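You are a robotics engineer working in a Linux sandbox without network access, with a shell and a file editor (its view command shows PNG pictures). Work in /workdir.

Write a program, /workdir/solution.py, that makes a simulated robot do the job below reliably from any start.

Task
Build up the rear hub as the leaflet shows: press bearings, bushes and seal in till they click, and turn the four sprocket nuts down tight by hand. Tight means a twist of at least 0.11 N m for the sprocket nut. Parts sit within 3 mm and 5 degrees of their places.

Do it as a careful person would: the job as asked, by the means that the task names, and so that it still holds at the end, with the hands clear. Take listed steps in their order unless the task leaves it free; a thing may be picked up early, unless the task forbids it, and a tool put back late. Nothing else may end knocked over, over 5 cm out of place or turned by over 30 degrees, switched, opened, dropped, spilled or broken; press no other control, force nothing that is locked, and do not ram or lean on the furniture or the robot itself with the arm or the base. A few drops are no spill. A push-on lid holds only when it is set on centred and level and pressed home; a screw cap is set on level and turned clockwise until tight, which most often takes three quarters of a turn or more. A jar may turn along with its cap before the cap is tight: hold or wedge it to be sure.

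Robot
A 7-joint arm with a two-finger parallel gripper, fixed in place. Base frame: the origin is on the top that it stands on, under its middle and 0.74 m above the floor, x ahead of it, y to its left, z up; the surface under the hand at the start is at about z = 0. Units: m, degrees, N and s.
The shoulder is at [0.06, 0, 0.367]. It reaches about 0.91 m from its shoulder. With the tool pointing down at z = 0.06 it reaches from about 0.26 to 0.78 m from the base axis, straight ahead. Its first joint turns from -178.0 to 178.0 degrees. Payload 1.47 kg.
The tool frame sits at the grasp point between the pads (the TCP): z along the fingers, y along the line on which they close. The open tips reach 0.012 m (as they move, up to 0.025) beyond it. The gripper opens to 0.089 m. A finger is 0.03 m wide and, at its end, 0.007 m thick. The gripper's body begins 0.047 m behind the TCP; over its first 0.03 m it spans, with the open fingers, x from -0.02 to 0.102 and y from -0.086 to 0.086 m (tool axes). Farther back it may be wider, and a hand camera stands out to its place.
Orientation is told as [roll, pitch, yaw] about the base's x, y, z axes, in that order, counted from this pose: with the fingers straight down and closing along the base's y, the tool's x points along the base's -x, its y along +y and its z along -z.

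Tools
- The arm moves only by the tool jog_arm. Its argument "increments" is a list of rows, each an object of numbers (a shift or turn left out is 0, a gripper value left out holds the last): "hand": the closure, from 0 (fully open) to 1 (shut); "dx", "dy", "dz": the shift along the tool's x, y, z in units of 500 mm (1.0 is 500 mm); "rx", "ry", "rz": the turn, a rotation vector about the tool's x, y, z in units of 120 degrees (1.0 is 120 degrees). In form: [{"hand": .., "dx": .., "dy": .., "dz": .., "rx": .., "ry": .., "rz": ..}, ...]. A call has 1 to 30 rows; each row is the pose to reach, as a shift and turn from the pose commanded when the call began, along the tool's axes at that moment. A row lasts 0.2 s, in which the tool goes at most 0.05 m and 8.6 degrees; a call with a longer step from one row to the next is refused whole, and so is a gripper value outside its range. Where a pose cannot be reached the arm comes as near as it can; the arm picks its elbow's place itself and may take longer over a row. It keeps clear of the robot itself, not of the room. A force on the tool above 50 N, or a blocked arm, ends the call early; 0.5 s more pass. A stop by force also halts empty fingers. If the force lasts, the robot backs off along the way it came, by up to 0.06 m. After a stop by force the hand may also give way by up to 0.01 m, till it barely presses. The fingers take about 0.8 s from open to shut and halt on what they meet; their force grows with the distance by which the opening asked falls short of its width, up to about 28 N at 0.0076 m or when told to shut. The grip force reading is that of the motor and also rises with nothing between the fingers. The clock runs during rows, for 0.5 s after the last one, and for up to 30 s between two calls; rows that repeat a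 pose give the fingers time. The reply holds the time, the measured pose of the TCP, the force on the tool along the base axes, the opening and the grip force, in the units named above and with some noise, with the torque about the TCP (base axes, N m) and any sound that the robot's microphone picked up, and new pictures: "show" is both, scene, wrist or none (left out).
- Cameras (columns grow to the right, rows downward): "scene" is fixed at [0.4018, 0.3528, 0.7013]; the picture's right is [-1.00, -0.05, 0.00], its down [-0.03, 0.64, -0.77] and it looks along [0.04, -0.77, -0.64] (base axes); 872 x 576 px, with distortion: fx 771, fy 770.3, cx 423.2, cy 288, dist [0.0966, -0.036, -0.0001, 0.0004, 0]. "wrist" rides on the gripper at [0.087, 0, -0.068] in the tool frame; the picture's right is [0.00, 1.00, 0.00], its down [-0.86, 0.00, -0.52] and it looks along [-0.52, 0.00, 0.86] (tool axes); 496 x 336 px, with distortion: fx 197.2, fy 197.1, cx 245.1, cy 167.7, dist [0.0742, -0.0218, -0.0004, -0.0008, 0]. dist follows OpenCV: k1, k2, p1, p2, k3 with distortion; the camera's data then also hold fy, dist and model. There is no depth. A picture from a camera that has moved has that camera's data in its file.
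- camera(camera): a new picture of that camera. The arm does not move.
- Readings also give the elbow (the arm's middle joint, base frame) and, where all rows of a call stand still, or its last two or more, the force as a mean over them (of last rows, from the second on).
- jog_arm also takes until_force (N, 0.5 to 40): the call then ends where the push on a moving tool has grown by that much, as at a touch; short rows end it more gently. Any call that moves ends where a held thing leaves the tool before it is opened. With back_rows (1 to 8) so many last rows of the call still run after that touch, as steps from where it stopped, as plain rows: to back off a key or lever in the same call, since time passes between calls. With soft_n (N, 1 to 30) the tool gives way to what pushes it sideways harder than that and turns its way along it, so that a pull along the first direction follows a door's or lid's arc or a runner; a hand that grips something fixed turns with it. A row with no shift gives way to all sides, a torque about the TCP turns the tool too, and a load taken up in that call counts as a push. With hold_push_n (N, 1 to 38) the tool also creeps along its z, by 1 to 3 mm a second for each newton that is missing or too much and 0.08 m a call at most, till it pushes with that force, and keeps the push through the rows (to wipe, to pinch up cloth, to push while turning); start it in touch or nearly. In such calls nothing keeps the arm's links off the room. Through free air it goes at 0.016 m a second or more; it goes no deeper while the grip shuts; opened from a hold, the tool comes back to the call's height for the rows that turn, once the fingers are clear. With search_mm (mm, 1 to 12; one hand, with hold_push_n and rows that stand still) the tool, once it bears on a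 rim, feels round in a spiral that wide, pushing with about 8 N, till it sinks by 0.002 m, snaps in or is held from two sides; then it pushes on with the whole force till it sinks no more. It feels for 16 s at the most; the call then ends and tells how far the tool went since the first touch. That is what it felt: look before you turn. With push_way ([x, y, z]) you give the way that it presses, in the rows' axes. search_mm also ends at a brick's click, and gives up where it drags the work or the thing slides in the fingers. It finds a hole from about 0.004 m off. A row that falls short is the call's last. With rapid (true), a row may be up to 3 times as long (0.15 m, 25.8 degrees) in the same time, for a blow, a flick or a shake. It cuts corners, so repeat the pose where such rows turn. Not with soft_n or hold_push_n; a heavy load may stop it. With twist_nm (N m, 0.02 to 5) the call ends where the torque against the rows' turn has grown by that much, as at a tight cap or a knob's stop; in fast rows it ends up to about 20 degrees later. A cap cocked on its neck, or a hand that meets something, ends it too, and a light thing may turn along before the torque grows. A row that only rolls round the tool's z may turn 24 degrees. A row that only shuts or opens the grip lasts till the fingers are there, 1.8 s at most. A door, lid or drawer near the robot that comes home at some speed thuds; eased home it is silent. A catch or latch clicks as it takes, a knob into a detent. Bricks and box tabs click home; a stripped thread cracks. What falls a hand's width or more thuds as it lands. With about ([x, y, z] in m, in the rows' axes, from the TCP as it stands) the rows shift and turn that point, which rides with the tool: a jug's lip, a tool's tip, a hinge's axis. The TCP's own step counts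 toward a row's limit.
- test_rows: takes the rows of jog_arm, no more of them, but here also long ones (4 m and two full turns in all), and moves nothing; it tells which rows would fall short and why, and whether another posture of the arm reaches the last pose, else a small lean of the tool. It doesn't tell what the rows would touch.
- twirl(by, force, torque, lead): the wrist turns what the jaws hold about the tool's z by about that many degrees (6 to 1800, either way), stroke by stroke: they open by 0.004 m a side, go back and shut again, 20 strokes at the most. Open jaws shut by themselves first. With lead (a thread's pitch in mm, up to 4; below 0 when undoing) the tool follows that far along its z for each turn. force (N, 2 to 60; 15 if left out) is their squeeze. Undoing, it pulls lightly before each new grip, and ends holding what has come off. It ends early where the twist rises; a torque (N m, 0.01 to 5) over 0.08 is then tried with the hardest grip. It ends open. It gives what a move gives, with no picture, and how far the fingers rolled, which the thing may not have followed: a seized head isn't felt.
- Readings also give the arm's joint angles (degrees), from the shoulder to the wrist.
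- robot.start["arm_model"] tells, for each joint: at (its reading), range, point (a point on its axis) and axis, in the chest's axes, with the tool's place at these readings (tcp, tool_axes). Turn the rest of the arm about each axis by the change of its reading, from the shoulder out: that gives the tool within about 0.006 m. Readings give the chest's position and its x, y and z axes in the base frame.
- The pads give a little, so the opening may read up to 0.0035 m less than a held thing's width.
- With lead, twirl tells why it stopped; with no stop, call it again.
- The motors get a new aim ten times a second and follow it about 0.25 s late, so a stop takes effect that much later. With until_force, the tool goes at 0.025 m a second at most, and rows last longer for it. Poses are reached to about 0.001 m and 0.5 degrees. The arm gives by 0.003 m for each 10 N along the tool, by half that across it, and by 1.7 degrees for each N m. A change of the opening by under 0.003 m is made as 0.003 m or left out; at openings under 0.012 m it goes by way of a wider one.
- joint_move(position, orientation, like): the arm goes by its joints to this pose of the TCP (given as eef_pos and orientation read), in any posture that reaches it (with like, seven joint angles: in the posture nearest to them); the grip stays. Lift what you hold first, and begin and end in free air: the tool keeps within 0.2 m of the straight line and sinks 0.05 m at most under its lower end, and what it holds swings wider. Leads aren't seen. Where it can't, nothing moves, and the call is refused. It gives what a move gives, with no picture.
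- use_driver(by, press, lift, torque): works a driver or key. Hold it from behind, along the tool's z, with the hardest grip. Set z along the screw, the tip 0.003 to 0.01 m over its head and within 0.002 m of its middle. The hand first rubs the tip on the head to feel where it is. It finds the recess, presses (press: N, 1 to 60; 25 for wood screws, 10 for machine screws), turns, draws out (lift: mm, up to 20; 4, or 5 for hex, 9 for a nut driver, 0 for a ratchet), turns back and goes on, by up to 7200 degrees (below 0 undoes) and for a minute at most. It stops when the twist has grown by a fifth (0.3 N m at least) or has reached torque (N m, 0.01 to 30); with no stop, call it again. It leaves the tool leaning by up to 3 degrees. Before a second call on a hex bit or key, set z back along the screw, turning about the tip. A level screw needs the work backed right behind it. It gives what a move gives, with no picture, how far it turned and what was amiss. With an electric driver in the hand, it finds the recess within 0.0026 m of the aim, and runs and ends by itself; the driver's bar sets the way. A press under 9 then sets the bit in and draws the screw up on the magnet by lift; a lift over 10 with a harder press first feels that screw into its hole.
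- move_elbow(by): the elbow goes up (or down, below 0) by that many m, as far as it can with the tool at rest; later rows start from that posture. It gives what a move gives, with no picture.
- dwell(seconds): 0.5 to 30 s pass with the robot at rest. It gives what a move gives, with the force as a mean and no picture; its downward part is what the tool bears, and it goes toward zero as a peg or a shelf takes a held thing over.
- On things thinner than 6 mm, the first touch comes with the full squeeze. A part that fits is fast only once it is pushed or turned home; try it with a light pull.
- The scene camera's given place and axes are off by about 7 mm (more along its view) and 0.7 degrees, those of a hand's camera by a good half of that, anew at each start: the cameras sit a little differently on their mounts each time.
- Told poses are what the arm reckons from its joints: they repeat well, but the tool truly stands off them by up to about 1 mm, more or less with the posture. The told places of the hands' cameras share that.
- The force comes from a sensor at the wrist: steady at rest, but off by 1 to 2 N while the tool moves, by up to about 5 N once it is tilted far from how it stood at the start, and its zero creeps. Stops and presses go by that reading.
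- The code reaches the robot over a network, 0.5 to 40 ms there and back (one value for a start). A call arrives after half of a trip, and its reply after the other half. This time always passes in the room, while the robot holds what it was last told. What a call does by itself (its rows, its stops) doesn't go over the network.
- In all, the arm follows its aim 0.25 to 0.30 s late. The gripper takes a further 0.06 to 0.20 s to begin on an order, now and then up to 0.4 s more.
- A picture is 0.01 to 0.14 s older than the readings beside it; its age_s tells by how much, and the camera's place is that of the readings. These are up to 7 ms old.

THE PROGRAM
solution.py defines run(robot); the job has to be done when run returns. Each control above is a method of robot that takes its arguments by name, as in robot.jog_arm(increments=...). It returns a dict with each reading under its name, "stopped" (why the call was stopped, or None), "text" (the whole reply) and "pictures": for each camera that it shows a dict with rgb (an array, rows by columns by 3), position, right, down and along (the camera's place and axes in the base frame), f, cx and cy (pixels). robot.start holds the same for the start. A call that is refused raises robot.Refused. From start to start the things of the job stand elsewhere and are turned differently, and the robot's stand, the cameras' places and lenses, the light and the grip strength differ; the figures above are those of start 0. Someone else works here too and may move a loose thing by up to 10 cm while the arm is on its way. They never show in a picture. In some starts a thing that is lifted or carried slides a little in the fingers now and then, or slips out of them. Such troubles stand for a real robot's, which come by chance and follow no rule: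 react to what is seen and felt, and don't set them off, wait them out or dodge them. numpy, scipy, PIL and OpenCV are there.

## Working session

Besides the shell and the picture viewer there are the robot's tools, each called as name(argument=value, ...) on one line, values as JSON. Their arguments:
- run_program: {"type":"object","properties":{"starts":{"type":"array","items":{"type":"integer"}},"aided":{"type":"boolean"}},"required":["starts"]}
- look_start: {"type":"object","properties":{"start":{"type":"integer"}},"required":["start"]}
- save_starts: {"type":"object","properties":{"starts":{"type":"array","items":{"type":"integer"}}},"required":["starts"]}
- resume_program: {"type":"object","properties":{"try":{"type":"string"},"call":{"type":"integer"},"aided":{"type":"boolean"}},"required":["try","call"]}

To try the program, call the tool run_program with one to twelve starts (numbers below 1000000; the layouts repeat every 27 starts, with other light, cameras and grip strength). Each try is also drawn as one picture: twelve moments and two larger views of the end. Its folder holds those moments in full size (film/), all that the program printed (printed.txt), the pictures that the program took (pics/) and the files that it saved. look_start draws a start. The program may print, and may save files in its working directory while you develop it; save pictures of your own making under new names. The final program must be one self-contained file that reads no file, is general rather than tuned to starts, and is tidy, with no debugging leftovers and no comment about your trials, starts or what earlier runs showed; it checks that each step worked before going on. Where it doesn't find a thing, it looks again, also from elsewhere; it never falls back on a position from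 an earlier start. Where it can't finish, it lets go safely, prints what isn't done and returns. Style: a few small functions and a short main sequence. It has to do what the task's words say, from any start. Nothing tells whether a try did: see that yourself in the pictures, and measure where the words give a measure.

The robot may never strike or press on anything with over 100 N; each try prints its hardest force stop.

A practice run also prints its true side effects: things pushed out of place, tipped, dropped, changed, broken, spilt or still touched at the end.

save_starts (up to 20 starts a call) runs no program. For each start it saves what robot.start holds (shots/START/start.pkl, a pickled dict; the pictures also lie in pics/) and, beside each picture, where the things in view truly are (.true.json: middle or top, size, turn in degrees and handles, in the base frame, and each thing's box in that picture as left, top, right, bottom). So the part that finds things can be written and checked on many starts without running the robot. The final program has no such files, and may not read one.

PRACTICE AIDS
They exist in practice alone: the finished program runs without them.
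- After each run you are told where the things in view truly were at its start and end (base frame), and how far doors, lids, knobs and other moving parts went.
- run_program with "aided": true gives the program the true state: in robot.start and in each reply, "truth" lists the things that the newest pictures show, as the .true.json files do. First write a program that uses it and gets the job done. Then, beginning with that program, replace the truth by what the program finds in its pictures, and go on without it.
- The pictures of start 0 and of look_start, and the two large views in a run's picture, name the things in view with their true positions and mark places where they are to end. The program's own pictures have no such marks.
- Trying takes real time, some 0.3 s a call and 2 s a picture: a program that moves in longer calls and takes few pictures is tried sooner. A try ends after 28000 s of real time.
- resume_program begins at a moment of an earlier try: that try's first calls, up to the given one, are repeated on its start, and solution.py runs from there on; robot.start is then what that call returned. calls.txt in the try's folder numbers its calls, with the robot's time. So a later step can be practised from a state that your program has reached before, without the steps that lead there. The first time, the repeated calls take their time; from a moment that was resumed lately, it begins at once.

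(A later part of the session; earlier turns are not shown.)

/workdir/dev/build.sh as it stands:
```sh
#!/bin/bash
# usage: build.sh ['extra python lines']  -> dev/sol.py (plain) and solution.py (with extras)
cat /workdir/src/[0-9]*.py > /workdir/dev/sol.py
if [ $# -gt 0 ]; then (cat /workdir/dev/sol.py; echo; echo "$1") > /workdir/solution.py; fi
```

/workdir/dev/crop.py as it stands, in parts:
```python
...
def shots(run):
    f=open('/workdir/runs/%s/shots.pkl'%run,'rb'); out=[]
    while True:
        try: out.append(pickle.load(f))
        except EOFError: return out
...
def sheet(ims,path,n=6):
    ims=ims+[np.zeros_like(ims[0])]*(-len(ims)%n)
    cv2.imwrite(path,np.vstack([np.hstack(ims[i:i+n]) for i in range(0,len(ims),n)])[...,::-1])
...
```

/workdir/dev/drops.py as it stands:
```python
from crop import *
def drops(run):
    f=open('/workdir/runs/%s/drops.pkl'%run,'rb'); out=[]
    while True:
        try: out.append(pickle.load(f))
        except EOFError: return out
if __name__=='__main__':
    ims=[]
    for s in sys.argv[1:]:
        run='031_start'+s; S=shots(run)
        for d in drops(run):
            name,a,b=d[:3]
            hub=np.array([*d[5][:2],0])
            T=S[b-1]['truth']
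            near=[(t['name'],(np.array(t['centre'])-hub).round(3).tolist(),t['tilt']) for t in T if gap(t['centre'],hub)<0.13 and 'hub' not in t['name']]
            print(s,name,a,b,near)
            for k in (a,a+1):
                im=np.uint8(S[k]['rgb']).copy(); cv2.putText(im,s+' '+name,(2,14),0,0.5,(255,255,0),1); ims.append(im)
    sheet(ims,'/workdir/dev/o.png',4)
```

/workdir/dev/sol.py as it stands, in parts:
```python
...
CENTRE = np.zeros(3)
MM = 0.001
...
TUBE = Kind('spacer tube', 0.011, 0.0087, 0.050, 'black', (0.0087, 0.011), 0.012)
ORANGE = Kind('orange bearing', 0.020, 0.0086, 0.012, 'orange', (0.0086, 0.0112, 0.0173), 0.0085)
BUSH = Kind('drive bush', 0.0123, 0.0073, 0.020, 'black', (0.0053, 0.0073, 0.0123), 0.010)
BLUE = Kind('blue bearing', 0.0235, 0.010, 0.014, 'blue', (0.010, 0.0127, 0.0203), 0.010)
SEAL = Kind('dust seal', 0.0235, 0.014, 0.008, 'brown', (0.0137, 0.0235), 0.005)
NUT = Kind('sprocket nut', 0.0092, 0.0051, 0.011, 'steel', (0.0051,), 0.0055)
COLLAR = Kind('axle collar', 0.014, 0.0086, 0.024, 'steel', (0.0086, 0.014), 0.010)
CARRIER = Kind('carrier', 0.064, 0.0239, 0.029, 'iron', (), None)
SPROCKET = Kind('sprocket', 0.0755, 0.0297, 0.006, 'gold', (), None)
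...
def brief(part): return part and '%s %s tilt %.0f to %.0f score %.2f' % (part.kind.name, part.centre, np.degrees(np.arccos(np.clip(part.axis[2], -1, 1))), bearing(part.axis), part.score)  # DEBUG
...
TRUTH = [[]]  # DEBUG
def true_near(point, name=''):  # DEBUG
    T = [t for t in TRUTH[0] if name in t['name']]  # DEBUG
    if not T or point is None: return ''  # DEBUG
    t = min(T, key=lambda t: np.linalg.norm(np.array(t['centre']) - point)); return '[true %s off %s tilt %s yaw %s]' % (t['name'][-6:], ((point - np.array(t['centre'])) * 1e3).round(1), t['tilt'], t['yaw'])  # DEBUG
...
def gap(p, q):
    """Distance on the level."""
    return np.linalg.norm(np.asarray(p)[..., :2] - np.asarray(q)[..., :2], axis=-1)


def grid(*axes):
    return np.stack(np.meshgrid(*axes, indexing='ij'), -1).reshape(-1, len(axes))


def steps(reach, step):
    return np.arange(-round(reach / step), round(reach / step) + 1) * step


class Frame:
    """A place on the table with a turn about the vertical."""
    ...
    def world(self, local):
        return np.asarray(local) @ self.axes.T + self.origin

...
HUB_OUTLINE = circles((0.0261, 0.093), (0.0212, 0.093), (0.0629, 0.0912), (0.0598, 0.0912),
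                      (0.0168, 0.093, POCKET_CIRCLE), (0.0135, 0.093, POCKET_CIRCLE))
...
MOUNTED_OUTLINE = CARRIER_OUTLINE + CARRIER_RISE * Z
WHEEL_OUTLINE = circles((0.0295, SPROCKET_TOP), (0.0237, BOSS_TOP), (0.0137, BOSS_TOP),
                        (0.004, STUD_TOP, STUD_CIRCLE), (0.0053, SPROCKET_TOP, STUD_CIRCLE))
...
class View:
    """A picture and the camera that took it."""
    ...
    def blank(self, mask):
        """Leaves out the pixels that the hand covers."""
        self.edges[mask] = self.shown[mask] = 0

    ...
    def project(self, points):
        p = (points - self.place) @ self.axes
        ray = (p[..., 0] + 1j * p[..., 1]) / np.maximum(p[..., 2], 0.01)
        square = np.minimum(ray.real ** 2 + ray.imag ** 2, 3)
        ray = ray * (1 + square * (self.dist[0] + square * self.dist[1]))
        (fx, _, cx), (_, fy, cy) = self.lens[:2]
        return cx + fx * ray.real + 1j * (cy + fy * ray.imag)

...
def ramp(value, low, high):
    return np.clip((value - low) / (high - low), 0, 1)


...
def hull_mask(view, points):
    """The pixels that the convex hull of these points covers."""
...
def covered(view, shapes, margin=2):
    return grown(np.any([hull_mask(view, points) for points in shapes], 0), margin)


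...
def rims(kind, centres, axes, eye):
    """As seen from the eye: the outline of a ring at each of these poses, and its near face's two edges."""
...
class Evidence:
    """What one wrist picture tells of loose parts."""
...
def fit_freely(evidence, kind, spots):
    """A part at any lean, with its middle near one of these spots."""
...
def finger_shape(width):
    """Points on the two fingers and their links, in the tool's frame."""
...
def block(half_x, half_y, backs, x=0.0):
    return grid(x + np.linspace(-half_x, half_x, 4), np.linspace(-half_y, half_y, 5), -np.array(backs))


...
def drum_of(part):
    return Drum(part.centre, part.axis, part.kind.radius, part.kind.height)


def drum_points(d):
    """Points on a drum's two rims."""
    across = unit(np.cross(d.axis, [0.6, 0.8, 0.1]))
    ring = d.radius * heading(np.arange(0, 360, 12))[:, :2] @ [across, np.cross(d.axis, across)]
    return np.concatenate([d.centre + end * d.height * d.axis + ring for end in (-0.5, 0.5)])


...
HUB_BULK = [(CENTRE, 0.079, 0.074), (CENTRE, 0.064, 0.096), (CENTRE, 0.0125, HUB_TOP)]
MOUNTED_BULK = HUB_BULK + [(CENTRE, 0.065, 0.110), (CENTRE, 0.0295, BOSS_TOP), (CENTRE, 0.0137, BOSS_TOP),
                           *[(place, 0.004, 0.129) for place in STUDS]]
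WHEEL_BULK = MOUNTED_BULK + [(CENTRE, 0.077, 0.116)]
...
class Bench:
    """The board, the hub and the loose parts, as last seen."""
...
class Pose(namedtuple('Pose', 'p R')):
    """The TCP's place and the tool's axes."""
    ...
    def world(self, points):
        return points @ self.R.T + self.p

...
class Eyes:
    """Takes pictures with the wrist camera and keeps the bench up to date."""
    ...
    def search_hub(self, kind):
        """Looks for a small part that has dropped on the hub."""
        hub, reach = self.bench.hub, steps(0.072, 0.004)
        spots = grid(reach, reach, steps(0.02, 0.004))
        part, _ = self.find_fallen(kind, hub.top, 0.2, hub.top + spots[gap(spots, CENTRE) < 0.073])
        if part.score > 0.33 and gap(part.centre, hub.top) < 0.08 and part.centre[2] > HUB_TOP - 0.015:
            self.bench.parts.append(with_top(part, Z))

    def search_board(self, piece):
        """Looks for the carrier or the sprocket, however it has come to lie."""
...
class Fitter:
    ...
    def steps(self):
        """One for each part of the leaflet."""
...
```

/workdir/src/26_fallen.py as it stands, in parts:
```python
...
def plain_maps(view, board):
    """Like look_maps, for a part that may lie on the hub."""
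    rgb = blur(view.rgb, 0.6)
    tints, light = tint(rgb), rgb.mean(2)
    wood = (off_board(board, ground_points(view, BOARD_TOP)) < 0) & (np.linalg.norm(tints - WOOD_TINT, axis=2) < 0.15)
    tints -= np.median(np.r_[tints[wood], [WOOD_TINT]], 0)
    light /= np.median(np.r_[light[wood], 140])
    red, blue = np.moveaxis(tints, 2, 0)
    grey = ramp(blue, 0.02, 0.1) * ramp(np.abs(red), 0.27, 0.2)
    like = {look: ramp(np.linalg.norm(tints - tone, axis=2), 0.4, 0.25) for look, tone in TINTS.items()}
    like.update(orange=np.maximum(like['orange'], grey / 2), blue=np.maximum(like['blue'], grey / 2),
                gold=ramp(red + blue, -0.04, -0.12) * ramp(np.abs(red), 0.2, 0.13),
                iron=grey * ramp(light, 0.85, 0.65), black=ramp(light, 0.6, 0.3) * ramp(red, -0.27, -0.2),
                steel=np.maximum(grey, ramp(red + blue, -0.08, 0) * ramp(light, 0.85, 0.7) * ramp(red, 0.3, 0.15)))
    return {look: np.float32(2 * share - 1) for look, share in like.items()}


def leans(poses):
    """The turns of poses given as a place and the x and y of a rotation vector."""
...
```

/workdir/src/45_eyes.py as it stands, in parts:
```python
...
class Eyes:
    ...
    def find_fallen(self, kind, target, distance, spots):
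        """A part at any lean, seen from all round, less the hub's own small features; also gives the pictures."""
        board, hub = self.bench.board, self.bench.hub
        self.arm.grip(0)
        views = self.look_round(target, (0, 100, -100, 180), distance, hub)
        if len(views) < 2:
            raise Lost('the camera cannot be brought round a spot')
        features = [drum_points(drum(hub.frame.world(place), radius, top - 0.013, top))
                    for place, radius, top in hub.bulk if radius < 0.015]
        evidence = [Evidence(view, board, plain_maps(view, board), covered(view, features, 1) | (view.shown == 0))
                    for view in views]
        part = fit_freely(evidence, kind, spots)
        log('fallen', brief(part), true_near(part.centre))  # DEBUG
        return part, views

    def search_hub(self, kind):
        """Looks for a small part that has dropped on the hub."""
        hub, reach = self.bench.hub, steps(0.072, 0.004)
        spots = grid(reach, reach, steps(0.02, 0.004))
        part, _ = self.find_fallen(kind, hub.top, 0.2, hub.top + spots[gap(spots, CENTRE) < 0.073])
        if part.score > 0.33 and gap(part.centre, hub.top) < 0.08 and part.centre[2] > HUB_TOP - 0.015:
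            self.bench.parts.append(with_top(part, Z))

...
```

```bash
cd /workdir/dev; cat > t_free.py <<'EOF'
from drops import *
import time, sol
sol.log=lambda *a: None
def view_of(s, mount):
    view = View(s, mount); pose = Pose(s['p'], s['R'])
    shapes = [finger[i:i + 30] for finger in finger_shape(s['width']) for i in range(0, len(finger) - 15, 15)] + [block(0.03, 0.045, [0.045, 0.06])]
    view.blank(covered(view, [pose.world(shape) for shape in shapes])); return view
NAMES={'spacer tube':(TUBE,'spacer'),'orange bearing':(ORANGE,'orange'),'drive bush':(BUSH,'bush'),'blue bearing':(BLUE,'blue'),'dust seal':(SEAL,'seal'),'sprocket nut':(NUT,'nut'),'axle collar':(COLLAR,'collar'),'carrier':(CARRIER,'sprocket carrier'),'sprocket':(SPROCKET,'gold')}
class A:
    def grip(s,w): pass
def job(st):
    run='031_start'+st; S=shots(run); ims=[]; out=[]; seen=[]
    for d in drops(run):
        name,a,b,mount,board,hub=d[:6]; bench=Bench(Frame(*board)); bench.hub.frame=Frame(*hub); kind,tn=NAMES[name]
        bench.hub.bulk={2:HUB_BULK,4:MOUNTED_BULK}[len(d[6])] if kind.look!='steel' else WHEEL_BULK
        bench.hub.outline=HUB_OUTLINE if bench.hub.bulk is HUB_BULK else MOUNTED_OUTLINE if bench.hub.bulk is MOUNTED_BULK else WHEEL_OUTLINE
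        views=[view_of(s,mount) for s in S[a:b]]
        for v in views:
            if seen: v.blank(covered(v,[drum_points(drum_of(p)) for p in seen],1))
        arm=A(); arm.bench=bench; eyes=Eyes(arm); eyes.look_round=lambda *a: views
        t0=time.time(); TRUTH[0]=[t for s in S[a:b] for t in s['truth']]
        if kind.radius>0.05:
            try: part=eyes.search_board(bench.carrier if kind is CARRIER else bench.sprocket)
            except Lost as e: out.append(st+str(e)); continue
        else:
            ff=eyes.find_fallen; got=[]
            eyes.find_fallen=lambda *a: got.append(ff(*a)) or got[0]
            eyes.search_hub(kind); part=got[0][0]; seen.append(part)
        out.append(' '.join([st,brief(part),true_near(part.centre,tn),'%.1fs'%(time.time()-t0),'accepted' if bench.parts else 'NOT']))
        big=kind.radius>0.05
        for v in views[:4]:
            c=v.project(part.centre); n=160 if big else 80; k=240/n
            im=cv2.resize(cv2.getRectSubPix(np.uint8(v.rgb),(n,n),(c.real,c.imag)),(240,240),interpolation=cv2.INTER_CUBIC)
            o=(v.project(rims(kind,part.centre[None],part.axis[None],v.place)[0][0])-c)*k+120+120j; cv2.polylines(im,[np.int32(np.c_[o.real,o.imag])],True,(0,255,0)); ims.append(im)
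    return out,ims
if __name__=='__main__':
    from multiprocessing import Pool
    ims=[]
    for o,i in Pool(2).imap(job,sys.argv[1:]): print('\n'.join(o),flush=True); ims+=i
    sheet(ims,'/workdir/dev/o.png',8)
EOF
ls ../runs | grep 031; export OMP_NUM_THREADS=1; timeout 560 python t_free.py 57 75 64 69 79 59 61 68 80 76 70 74
```

```text
031_start57
031_start59
031_start61
031_start64
031_start68
031_start69
031_start70
031_start74
031_start75
031_start76
031_start79
031_start80
57 carrier [ 0.4524 -0.1058  0.054 ] tilt 35 to -169 score 0.59 [true arrier off [ 6.4  1.2 -8. ] tilt 36 yaw 179.0] 6.7s accepted
75 carrier [ 0.4133 -0.1357  0.0547] tilt 36 to 166 score 0.58 [true arrier off [ 6.3 -1.7 -7.3] tilt 36 yaw 180.0] 6.5s accepted
64 carrier [ 0.5105 -0.3234  0.0318] tilt 1 to -27 score 0.72 [true arrier off [ -0.5   0.6 -11.2] tilt 0 yaw -45.0] 6.4s accepted
69 sprocket [ 0.3701 -0.1931  0.0533] tilt 26 to 122 score 0.65 [true rocket off [ 1.1 -0.1  0.3] tilt 26 yaw -24.0] 5.3s accepted
79 sprocket [0.1826 0.2932 0.0327] tilt 9 to 46 score 0.93 [true rocket off [ 0.6 -0.8  0.7] tilt 9 yaw 39.0] 5.8s accepted
59 spacer tube [0.5014 0.0738 0.0685] tilt 23 to 16 score -0.65 [true r tube off [140.4  82.8  39.5] tilt 90 yaw -158.0] 1.6s NOT
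59 orange bearing [0.5902 0.0686 0.0979] tilt 4 to -82 score 0.49 [true earing off [ 1.2 -0.4 -1.1] tilt 0 yaw 15.0] 1.9s accepted
59 drive bush [0.5461 0.0991 0.0952] tilt 83 to 179 score 0.09 [true e bush off [ 0.1 -2.9  6.2] tilt 89 yaw 75.0] 2.0s NOT
59 drive bush [0.5621 0.0816 0.1046] tilt 93 to 165 score 0.82 [true e bush off [ 1.1 -0.4 -0.4] tilt 89 yaw -109.0] 1.5s accepted
59 drive bush [0.5476 0.1444 0.0898] tilt 95 to -141 score 1.15 [true e bush off [-0.4  0.4  2.8] tilt 90 yaw -52.0] 1.5s accepted
61 spacer tube [ 0.4495 -0.3152  0.0979] tilt 60 to 55 score 0.85 [true r tube off [ 0.5 -0.2 -1.1] tilt 59 yaw 169.0] 1.7s accepted
61 orange bearing [ 0.4071 -0.3114  0.0985] tilt 10 to 141 score 0.47 [true earing off [ 1.1 -1.4 -0.5] tilt 0 yaw -31.0] 1.8s accepted
61 drive bush [ 0.3751 -0.3546  0.1024] tilt 2 to 90 score 1.16 [true e bush off [ 1.1 -1.6 -0.6] tilt 0 yaw 24.0] 1.6s accepted
61 drive bush [ 0.4132 -0.3742  0.1025] tilt 2 to 180 score 1.09 [true e bush off [ 1.2 -1.2 -0.5] tilt 0 yaw -43.0] 1.7s accepted
61 drive bush [ 0.4004 -0.3306  0.113 ] tilt 71 to 167 score 0.13 [true e bush off [-5.6 -5.6 -2. ] tilt 0 yaw -29.0] 1.6s NOT
68 blue bearing [0.5463 0.012  0.1182] tilt 16 to -51 score 0.48 [true earing off [-0.7 -0.  -1.8] tilt 16 yaw 13.0] 1.7s accepted
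68 dust seal [0.5066 0.0764 0.1171] tilt 20 to 129 score 0.64 [true t seal off [-0.4 -0.6 -0.9] tilt 20 yaw 11.0] 1.7s accepted
80 sprocket nut [0.5993 0.0546 0.1186] tilt 55 to 83 score 0.75 [true et nut off [-22.7  44.6  -3.4] tilt 90 yaw -104.0] 1.7s accepted
80 sprocket nut [0.6225 0.0103 0.1217] tilt 89 to -16 score 0.79 [true et nut off [ 0.5  0.3 -0.3] tilt 90 yaw -104.0] 1.7s accepted
80 axle collar [0.5856 0.0283 0.1221] tilt 59 to -109 score 0.54 [true collar off [45.6 96.3 90.1] tilt 90 yaw -25.0] 1.7s accepted
80 sprocket nut [0.6059 0.0757 0.1194] tilt 3 to 45 score 0.84 [true et nut off [ 0.9 -1.3  0.4] tilt 180 yaw 124.0] 1.4s accepted
76 sprocket nut [ 0.4124 -0.2225  0.1146] tilt 77 to 148 score 0.84 [true et nut off [-16.6  11.5  78.6] tilt 180 yaw -164.0] 1.7s accepted
76 sprocket nut [ 0.4495 -0.2259  0.1106] tilt 99 to 22 score 0.75 [true et nut off [15.5 48.1 -8.4] tilt 0 yaw -3.0] 1.7s accepted
76 axle collar [ 0.4309 -0.247   0.1204] tilt 64 to -57 score 0.57 [true collar off [ -1.1 -12.   14.4] tilt 58 yaw -160.0] 1.7s accepted
76 sprocket nut [ 0.4707 -0.2576  0.1186] tilt 2 to -90 score 0.87 [true et nut off [-0.3  0.4 -0.4] tilt 0 yaw 130.0] 1.6s acceptedmultiprocessing.pool.RemoteTraceback: 
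"""
Traceback (most recent call last):
  File "/workdir/dev/t_free.py", line 13, in job
    for d in drops(run):
             ~~~~~^^^^^
  File "/workdir/dev/drops.py", line 3, in drops
    f=open('/workdir/runs/%s/drops.pkl'%run,'rb'); out=[]
FileNotFoundError: [Errno 2] No such file or directory: '/workdir/runs/031_start70/drops.pkl'
"""

The above exception was the direct cause of the following exception:

Traceback (most recent call last):
  File "/workdir/dev/t_free.py", line 39, in <module>
    for o,i in Pool(2).imap(job,sys.argv[1:]): print('\n'.join(o),flush=True); ims+=i
               ~~~~~~~~~~~~^^^^^^^^^^^^^^^^^^
FileNotFoundError: [Errno 2] No such file or directory: '/workdir/runs/031_start70/drops.pkl'
```

```bash
cd /workdir/dev; export OMP_NUM_THREADS=1; timeout 560 python t_free.py 80 76; python drops.py 80 76 | cut -c1-600; cp o.png o2.png; timeout 560 python t_free.py 80 76 >/dev/null
```

```text
80 sprocket nut [0.5993 0.0546 0.1186] tilt 55 to 83 score 0.75 [true et nut off [-22.7  44.6  -3.4] tilt 90 yaw -104.0] 1.6s accepted
80 sprocket nut [0.6225 0.0103 0.1217] tilt 89 to -16 score 0.79 [true et nut off [ 0.5  0.3 -0.3] tilt 90 yaw -104.0] 1.7s accepted
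80 axle collar [0.5856 0.0283 0.1221] tilt 59 to -109 score 0.54 [true collar off [45.6 96.3 90.1] tilt 90 yaw -25.0] 1.8s accepted
80 sprocket nut [0.6059 0.0757 0.1194] tilt 3 to 45 score 0.84 [true et nut off [ 0.9 -1.3  0.4] tilt 180 yaw 124.0] 1.5s accepted
76 sprocket nut [ 0.4124 -0.2225  0.1146] tilt 77 to 148 score 0.84 [true et nut off [-16.6  11.5  78.6] tilt 180 yaw -164.0] 1.6s accepted
76 sprocket nut [ 0.4495 -0.2259  0.1106] tilt 99 to 22 score 0.75 [true et nut off [15.5 48.1 -8.4] tilt 0 yaw -3.0] 1.6s accepted
76 axle collar [ 0.4309 -0.247   0.1204] tilt 64 to -57 score 0.57 [true collar off [ -1.1 -12.   14.4] tilt 58 yaw -160.0] 1.7s accepted
76 sprocket nut [ 0.4707 -0.2576  0.1186] tilt 2 to -90 score 0.87 [true et nut off [-0.3  0.4 -0.4] tilt 0 yaw 130.0] 1.5s accepted
80 sprocket nut 19 23 [('sprocket carrier', [-0.002, 0.001, 0.102], 0), ('gold chain sprocket', [-0.002, 0.0, 0.11], 0), ('orange wheel bearing', [0.038, -0.122, 0.024], 0), ('sprocket nut', [0.025, -0.025, 0.122], 90)]
80 sprocket nut 25 29 [('sprocket carrier', [-0.002, 0.001, 0.102], 0), ('gold chain sprocket', [-0.002, 0.0, 0.11], 0), ('orange wheel bearing', [0.038, -0.122, 0.024], 0), ('sprocket nut', [0.044, 0.024, 0.119], 180), ('sprocket nut', [0.025, -0.025, 0.122], 90)]
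80 axle collar 30 34 [('sprocket carrier', [-0.002, 0.001, 0.102], 0), ('short axle collar', [-0.057, -0.103, 0.032], 90), ('gold chain sprocket', [-0.002, 0.0, 0.11], 0), ('orange wheel bearing', [0.038, -0.122, 0.024], 0), ('sprocket nut', [0.044, 0.024, 0.119], 180), ('sprocket nut', [0.025, -0.025, 0.122], 90)]
80 sprocket nut 35 39 [('sprocket carrier', [-0.002, 0.001, 0.102], 0), ('short axle collar', [-0.057, -0.103, 0.032], 90), ('gold chain sprocket', [-0.002, 0.0, 0.11], 0), ('orange wheel bearing', [0.038, -0.122, 0.024], 0), ('sprocket nut', [0.008, 0.042, 0.119], 180), ('sprocket nut', [0.044, 0.024, 0.119], 180), ('sprocket nut', [0.025, -0.025, 0.122], 90)]
76 sprocket nut 17 21 [('sprocket carrier', [-0.0, 0.001, 0.102], 0), ('gold chain sprocket', [0.001, 0.0, 0.11], 0), ('sprocket nut', [-0.001, 0.0, 0.036], 180)]
76 sprocket nut 22 26 [('sprocket carrier', [-0.0, 0.001, 0.102], 0), ('gold chain sprocket', [0.001, 0.0, 0.11], 0), ('sprocket nut', [0.004, -0.04, 0.119], 0), ('sprocket nut', [-0.001, 0.0, 0.036], 180)]
76 axle collar 27 31 [('sprocket carrier', [-0.0, 0.001, 0.102], 0), ('short axle collar', [0.002, -0.001, 0.106], 58), ('gold chain sprocket', [0.001, 0.0, 0.11], 0), ('sprocket nut', [0.004, -0.04, 0.119], 0), ('sprocket nut', [-0.001, 0.0, 0.036], 180)]
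76 sprocket nut 32 36 [('sprocket carrier', [-0.0, 0.001, 0.102], 0), ('short axle collar', [0.002, -0.001, 0.106], 58), ('gold chain sprocket', [0.001, 0.0, 0.11], 0), ('sprocket nut', [0.041, -0.024, 0.119], 0), ('sprocket nut', [0.004, -0.04, 0.119], 0), ('sprocket nut', [-0.001, 0.0, 0.036], 180)]
```

View /workdir/dev/o.png

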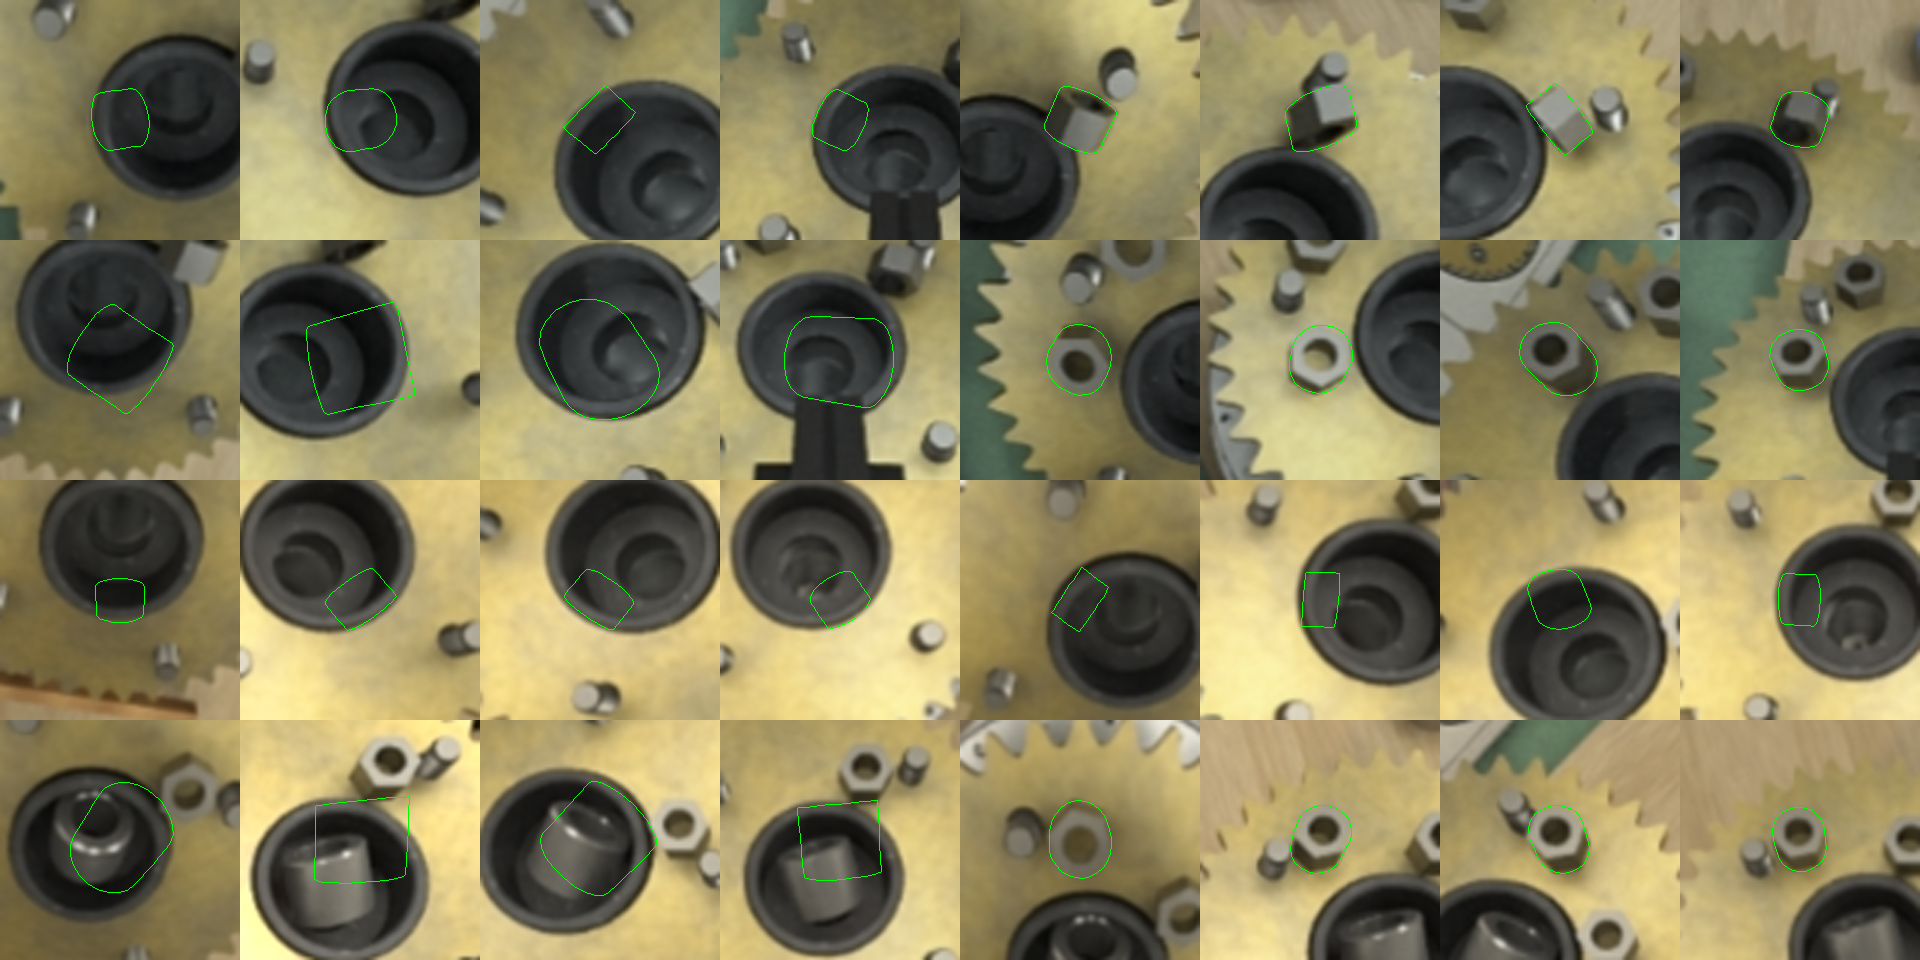

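```bash
cd /workdir/dev; python - <<'EOF'
p='../src/26_fallen.py'; s=open(p).read()
old=s[s.index("                steel=np.maximum(grey"):s.index("    return {look: np.float32(2 * share - 1) for look, share in like.items()}\n\n\ndef leans")]
new="""                steel=np.maximum(grey, ramp(red + blue, -0.08, 0) * ramp(light, 0.85, 0.7) * ramp(red, 0.3, 0.15))
                * (0.5 + 0.5 * np.maximum(ramp(light, 0.5, 0.65), ramp(blue, 0.15, 0.08))))
"""
open(p,'w').write(s.replace(old,new))
EOF
./build.sh; export OMP_NUM_THREADS=1; timeout 560 python t_free.py 80 76; python - <<'EOF'
from t_free import *
ims=[]
for st,i in (('80',25),('80',26),('76',27),('76',33)):
    run='031_start'+st; S=shots(run); d=drops(run)[0]; v=view_of(S[i],d[3]); m=plain_maps(v,Frame(*d[4]))
    ims+=[np.uint8(v.rgb),np.uint8(np.repeat((m['steel']*127+127)[...,None],3,2))]
sheet(ims,'o.png',4)
EOF
```

```text
80 sprocket nut [0.6228 0.0097 0.1214] tilt 89 to -15 score 0.73 [true et nut off [ 0.8 -0.3 -0.6] tilt 90 yaw -104.0] 1.5s accepted
80 sprocket nut [0.6413 0.0586 0.1188] tilt 4 to -76 score 0.81 [true et nut off [ 0.3 -0.4 -0.2] tilt 180 yaw -34.0] 1.6s accepted
80 axle collar [0.5985 0.1243 0.1543] tilt 64 to 91 score 0.80 [true collar off [ 58.5 192.3 122.3] tilt 90 yaw -25.0] 2.2s NOT
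80 sprocket nut [0.6062 0.076  0.1194] tilt 2 to -127 score 0.84 [true et nut off [ 1.2 -1.   0.4] tilt 180 yaw 124.0] 1.5s accepted
76 sprocket nut [ 0.4238 -0.1533  0.1205] tilt 72 to 55 score 0.53 [true et nut off [-5.2 80.7 84.5] tilt 180 yaw -164.0] 2.0s NOT
76 sprocket nut [ 0.4344 -0.2734  0.1194] tilt 4 to 180 score 0.85 [true et nut off [0.4 0.6 0.4] tilt 0 yaw -3.0] 1.5s accepted
76 axle collar [ 0.4894 -0.1175  0.1497] tilt 56 to -57 score 1.48 [true collar off [ 57.4 117.5  43.8] tilt 58 yaw -160.0] 2.1s NOT
76 sprocket nut [ 0.4707 -0.2579  0.1186] tilt 4 to 120 score 0.87 [true et nut off [-0.3  0.1 -0.4] tilt 0 yaw 130.0] 1.4s accepted
```

View /workdir/dev/o.png

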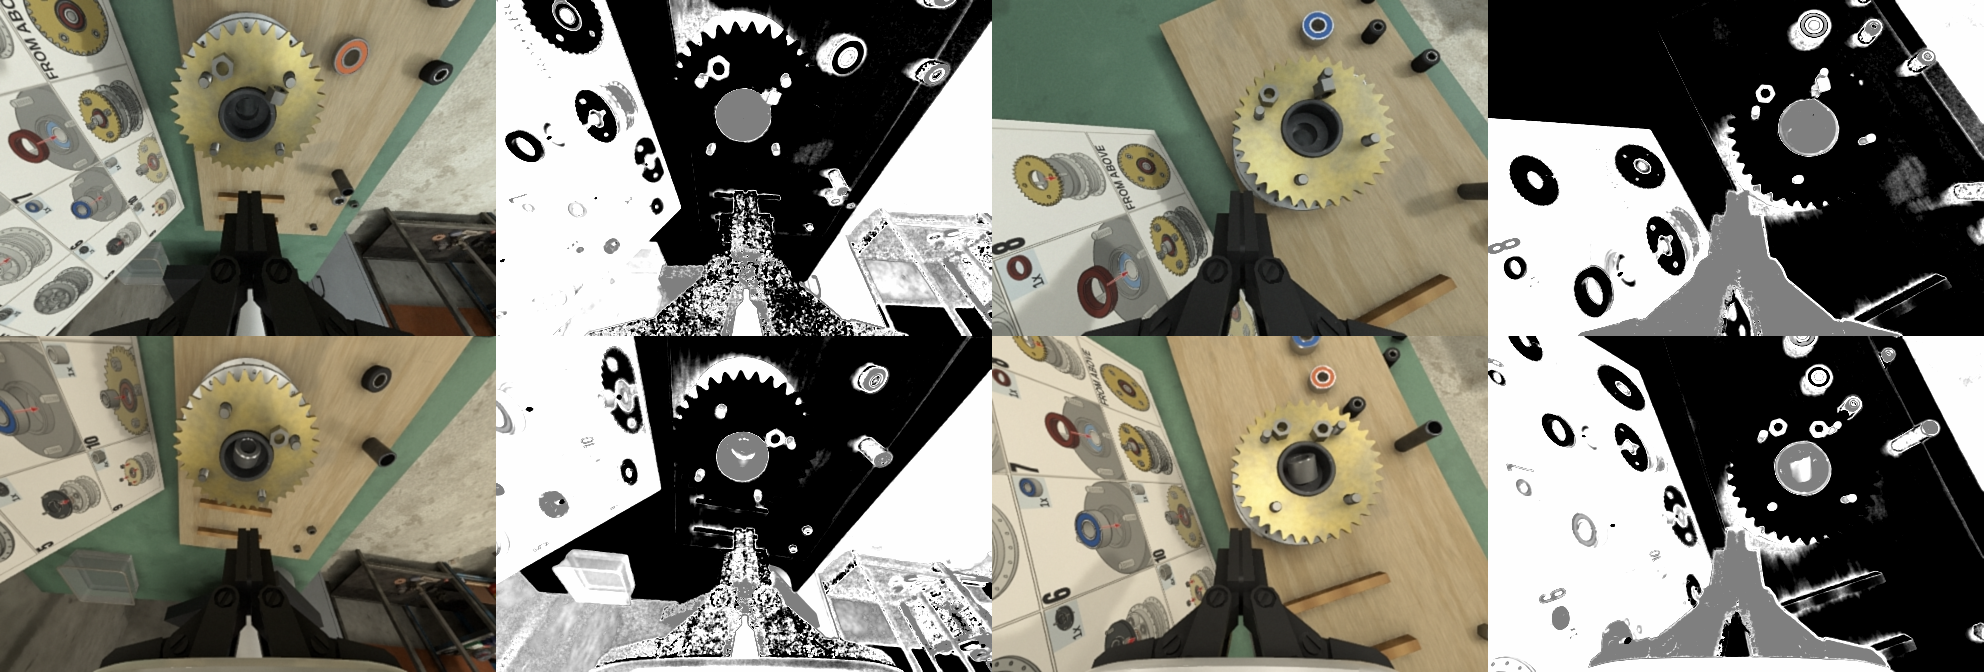

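```bash
cd /workdir/dev; python - <<'EOF'
p='../src/45_eyes.py'; s=open(p).read()
old=s[s.index("        evidence = [Evidence(view, board, plain_maps"):s.index("        part = fit_freely(evidence, kind, spots)")]
new="""        hidden = [covered(view, features, 1) | (view.shown == 0) | ~hull_mask(view, spots) for view in views]
        evidence = [Evidence(view, board, plain_maps(view, board), mask) for view, mask in zip(views, hidden)]
"""
s=s.replace(old,new)
s=s.replace("""        spots = grid(reach, reach, steps(0.02, 0.004))
        part, _ = self.find_fallen(kind, hub.top, 0.2, hub.top + spots[gap(spots, CENTRE) < 0.073])""","""        spots = grid(reach, reach, steps(0.014, 0.0035))
        part, _ = self.find_fallen(kind, hub.top, 0.2, hub.top + spots[gap(spots, CENTRE) < 0.07])""")
open(p,'w').write(s)
EOF
./build.sh; export OMP_NUM_THREADS=1; timeout 560 python t_free.py 80 76 59 61 68 57 75 64 69 79
```

```text
80 sprocket nut [0.6228 0.0097 0.1214] tilt 91 to 166 score 0.73 [true et nut off [ 0.8 -0.3 -0.6] tilt 90 yaw -104.0] 1.6s accepted
80 sprocket nut [0.6413 0.0586 0.1189] tilt 4 to -69 score 0.81 [true et nut off [ 0.3 -0.4 -0.1] tilt 180 yaw -34.0] 1.5s accepted
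80 axle collar [0.6015 0.1498 0.0842] tilt 62 to -152 score 0.35 [true collar off [ 61.5 217.8  52.2] tilt 90 yaw -25.0] 3.4s NOT
80 sprocket nut [0.6062 0.076  0.1193] tilt 2 to -166 score 0.84 [true et nut off [ 1.2 -1.   0.3] tilt 180 yaw 124.0] 1.6s accepted
76 sprocket nut [ 0.441  -0.1547  0.1215] tilt 42 to -54 score 0.22 [true et nut off [12.  79.3 85.5] tilt 180 yaw -164.0] 2.4s NOT
76 sprocket nut [ 0.4344 -0.2733  0.1193] tilt 4 to -166 score 0.85 [true et nut off [0.4 0.7 0.3] tilt 0 yaw -3.0] 1.6s accepted
76 axle collar [ 0.5351 -0.2077  0.0912] tilt 66 to 143 score 0.26 [true collar off [103.1  27.3 -14.8] tilt 58 yaw -160.0] 3.3s NOT
76 sprocket nut [ 0.4707 -0.2579  0.1183] tilt 3 to 129 score 0.87 [true et nut off [-0.3  0.1 -0.7] tilt 0 yaw 130.0] 1.6s accepted
59 spacer tube [0.4421 0.118  0.0952] tilt 47 to 178 score 0.19 [true r tube off [ 81.1 127.   66.2] tilt 90 yaw -158.0] 3.0s NOT
59 orange bearing [0.5905 0.0686 0.0975] tilt 3 to -81 score 0.47 [true earing off [ 1.5 -0.4 -1.5] tilt 0 yaw 15.0] 1.8s accepted
59 drive bush [0.5501 0.0978 0.0981] tilt 61 to -26 score 0.12 [true e bush off [ 4.1 -4.2  9.1] tilt 89 yaw 75.0] 1.9s NOT
59 drive bush [0.5617 0.0819 0.1043] tilt 92 to 164 score 0.71 [true e bush off [ 0.7 -0.1 -0.7] tilt 89 yaw -109.0] 1.7s accepted
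59 drive bush [0.5476 0.1444 0.0895] tilt 95 to -141 score 1.15 [true e bush off [-0.4  0.4  2.5] tilt 90 yaw -52.0] 1.5s accepted
61 spacer tube [ 0.4581 -0.3088  0.0859] tilt 57 to 53 score 0.47 [true r tube off [  9.1   6.2 -13.1] tilt 59 yaw 169.0] 1.5s accepted
61 orange bearing [ 0.4065 -0.3105  0.0978] tilt 4 to -126 score 0.46 [true earing off [ 0.5 -0.5 -1.2] tilt 0 yaw -31.0] 1.8s accepted
61 drive bush [ 0.3749 -0.3546  0.1023] tilt 2 to 90 score 1.15 [true e bush off [ 0.9 -1.6 -0.7] tilt 0 yaw 24.0] 1.6s accepted
61 drive bush [ 0.4128 -0.3742  0.1023] tilt 2 to 180 score 1.09 [true e bush off [ 0.8 -1.2 -0.7] tilt 0 yaw -43.0] 1.7s accepted
61 drive bush [ 0.4379 -0.3249  0.1016] tilt 98 to 121 score 0.12 [true e bush off [ 31.9   0.1 -13.4] tilt 0 yaw -29.0] 1.6s NOT
68 blue bearing [0.5463 0.012  0.1184] tilt 16 to -51 score 0.48 [true earing off [-0.7 -0.  -1.6] tilt 16 yaw 13.0] 1.7s accepted
68 dust seal [0.5066 0.0764 0.1169] tilt 20 to 129 score 0.64 [true t seal off [-0.4 -0.6 -1.1] tilt 20 yaw 11.0] 1.7s accepted
57 carrier [ 0.4524 -0.1058  0.054 ] tilt 35 to -169 score 0.59 [true arrier off [ 6.4  1.2 -8. ] tilt 36 yaw 179.0] 6.5s accepted
75 carrier [ 0.4133 -0.1357  0.0548] tilt 36 to 166 score 0.58 [true arrier off [ 6.3 -1.7 -7.2] tilt 36 yaw 180.0] 6.8s accepted
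64 carrier [ 0.5104 -0.3235  0.0318] tilt 1 to -27 score 0.72 [true arrier off [ -0.6   0.5 -11.2] tilt 0 yaw -45.0] 6.4s accepted
69 sprocket [ 0.3701 -0.1929  0.0531] tilt 26 to 122 score 0.65 [true rocket off [1.1 0.1 0.1] tilt 26 yaw -24.0] 5.4s accepted
79 sprocket [0.1826 0.2932 0.0327] tilt 9 to 46 score 0.93 [true rocket off [ 0.6 -0.8  0.7] tilt 9 yaw 39.0] 5.3s accepted
```

```bash
cd /workdir/dev; python - <<'EOF'
p='../src/45_eyes.py'; s=open(p).read()
old=s[s.index("        hidden = [covered(view, features"):s.index("        part = fit_freely(evidence, kind, spots)")]
new="""        evidence = []
        for view in views:
            hidden = covered(view, features, 1) | ~covered(view, [spots], round(kind.height / 2 / MM))
            evidence.append(Evidence(view, board, plain_maps(view, board), hidden | (view.shown == 0)))
"""
s=s.replace(old,new)
open(p,'w').write(s)
EOF
./build.sh; export OMP_NUM_THREADS=1; timeout 560 python t_free.py 80 76 59 61 68 | cut -c1-150; cat tr7.py | head -3
```

```text
80 sprocket nut [0.6228 0.0097 0.1214] tilt 91 to 166 score 0.73 [true et nut off [ 0.8 -0.3 -0.6] tilt 90 yaw -104.0] 1.6s accepted
80 sprocket nut [0.6413 0.0586 0.1189] tilt 4 to -69 score 0.81 [true et nut off [ 0.3 -0.4 -0.1] tilt 180 yaw -34.0] 1.5s accepted
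80 axle collar [0.5957 0.1498 0.0965] tilt 62 to -29 score 0.42 [true collar off [ 55.7 217.8  64.5] tilt 90 yaw -25.0] 2.7s NOT
80 sprocket nut [0.6062 0.076  0.1193] tilt 2 to -166 score 0.84 [true et nut off [ 1.2 -1.   0.3] tilt 180 yaw 124.0] 1.6s accepted
76 sprocket nut [ 0.4292 -0.1581  0.1272] tilt 75 to -113 score 0.19 [true et nut off [ 0.2 75.9 91.2] tilt 180 yaw -164.0] 2.0s NOT
76 sprocket nut [ 0.4344 -0.2733  0.1193] tilt 4 to -166 score 0.85 [true et nut off [0.4 0.7 0.3] tilt 0 yaw -3.0] 1.7s accepted
76 axle collar [ 0.4244 -0.149   0.1254] tilt 68 to 50 score 0.12 [true collar off [-7.6 86.  19.4] tilt 58 yaw -160.0] 2.4s NOT
76 sprocket nut [ 0.4707 -0.2579  0.1183] tilt 3 to 129 score 0.87 [true et nut off [-0.3  0.1 -0.7] tilt 0 yaw 130.0] 1.6s accepted
59 spacer tube [0.4986 0.0766 0.0707] tilt 23 to 0 score -0.63 [true r tube off [137.6  85.6  41.7] tilt 90 yaw -158.0] 1.9s NOT
59 orange bearing [0.5902 0.0686 0.0978] tilt 3 to -72 score 0.49 [true earing off [ 1.2 -0.4 -1.3] tilt 0 yaw 15.0] 1.8s accepted
59 drive bush [0.5501 0.0979 0.0982] tilt 62 to -27 score 0.12 [true e bush off [ 4.1 -4.1  9.2] tilt 89 yaw 75.0] 2.0s NOT
59 drive bush [0.5621 0.0816 0.105 ] tilt 93 to 165 score 0.71 [true e bush off [ 1.1 -0.4 -0. ] tilt 89 yaw -109.0] 1.7s accepted
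59 drive bush [0.5476 0.1444 0.0895] tilt 95 to -141 score 1.15 [true e bush off [-0.4  0.4  2.5] tilt 90 yaw -52.0] 1.6s accepted
61 spacer tube [ 0.4577 -0.309   0.0836] tilt 57 to 52 score 0.53 [true r tube off [  8.7   6.  -15.4] tilt 59 yaw 169.0] 1.5s accepted
61 orange bearing [ 0.4068 -0.3114  0.0983] tilt 9 to 133 score 0.46 [true earing off [ 0.8 -1.4 -0.7] tilt 0 yaw -31.0] 1.6s accepted
61 drive bush [ 0.3749 -0.3546  0.1023] tilt 2 to 90 score 1.15 [true e bush off [ 0.9 -1.6 -0.7] tilt 0 yaw 24.0] 1.5s accepted
61 drive bush [ 0.4128 -0.3742  0.1023] tilt 2 to 180 score 1.09 [true e bush off [ 0.8 -1.2 -0.7] tilt 0 yaw -43.0] 1.7s accepted
61 drive bush [ 0.4412 -0.327   0.0939] tilt 75 to -45 score 0.21 [true e bush off [ 35.2  -2.  -21.1] tilt 0 yaw -29.0] 2.0s NOT
68 blue bearing [0.5463 0.012  0.1184] tilt 16 to -51 score 0.48 [true earing off [-0.7 -0.  -1.6] tilt 16 yaw 13.0] 1.7s accepted
68 dust seal [0.5066 0.0764 0.1169] tilt 20 to 129 score 0.64 [true t seal off [-0.4 -0.6 -1.1] tilt 20 yaw 11.0] 1.9s accepted
def TRIAL(f):
    arm,eyes,hand,bench=f.arm,f.eyes,f.hand,f.bench
    eyes.get_bearings()
```

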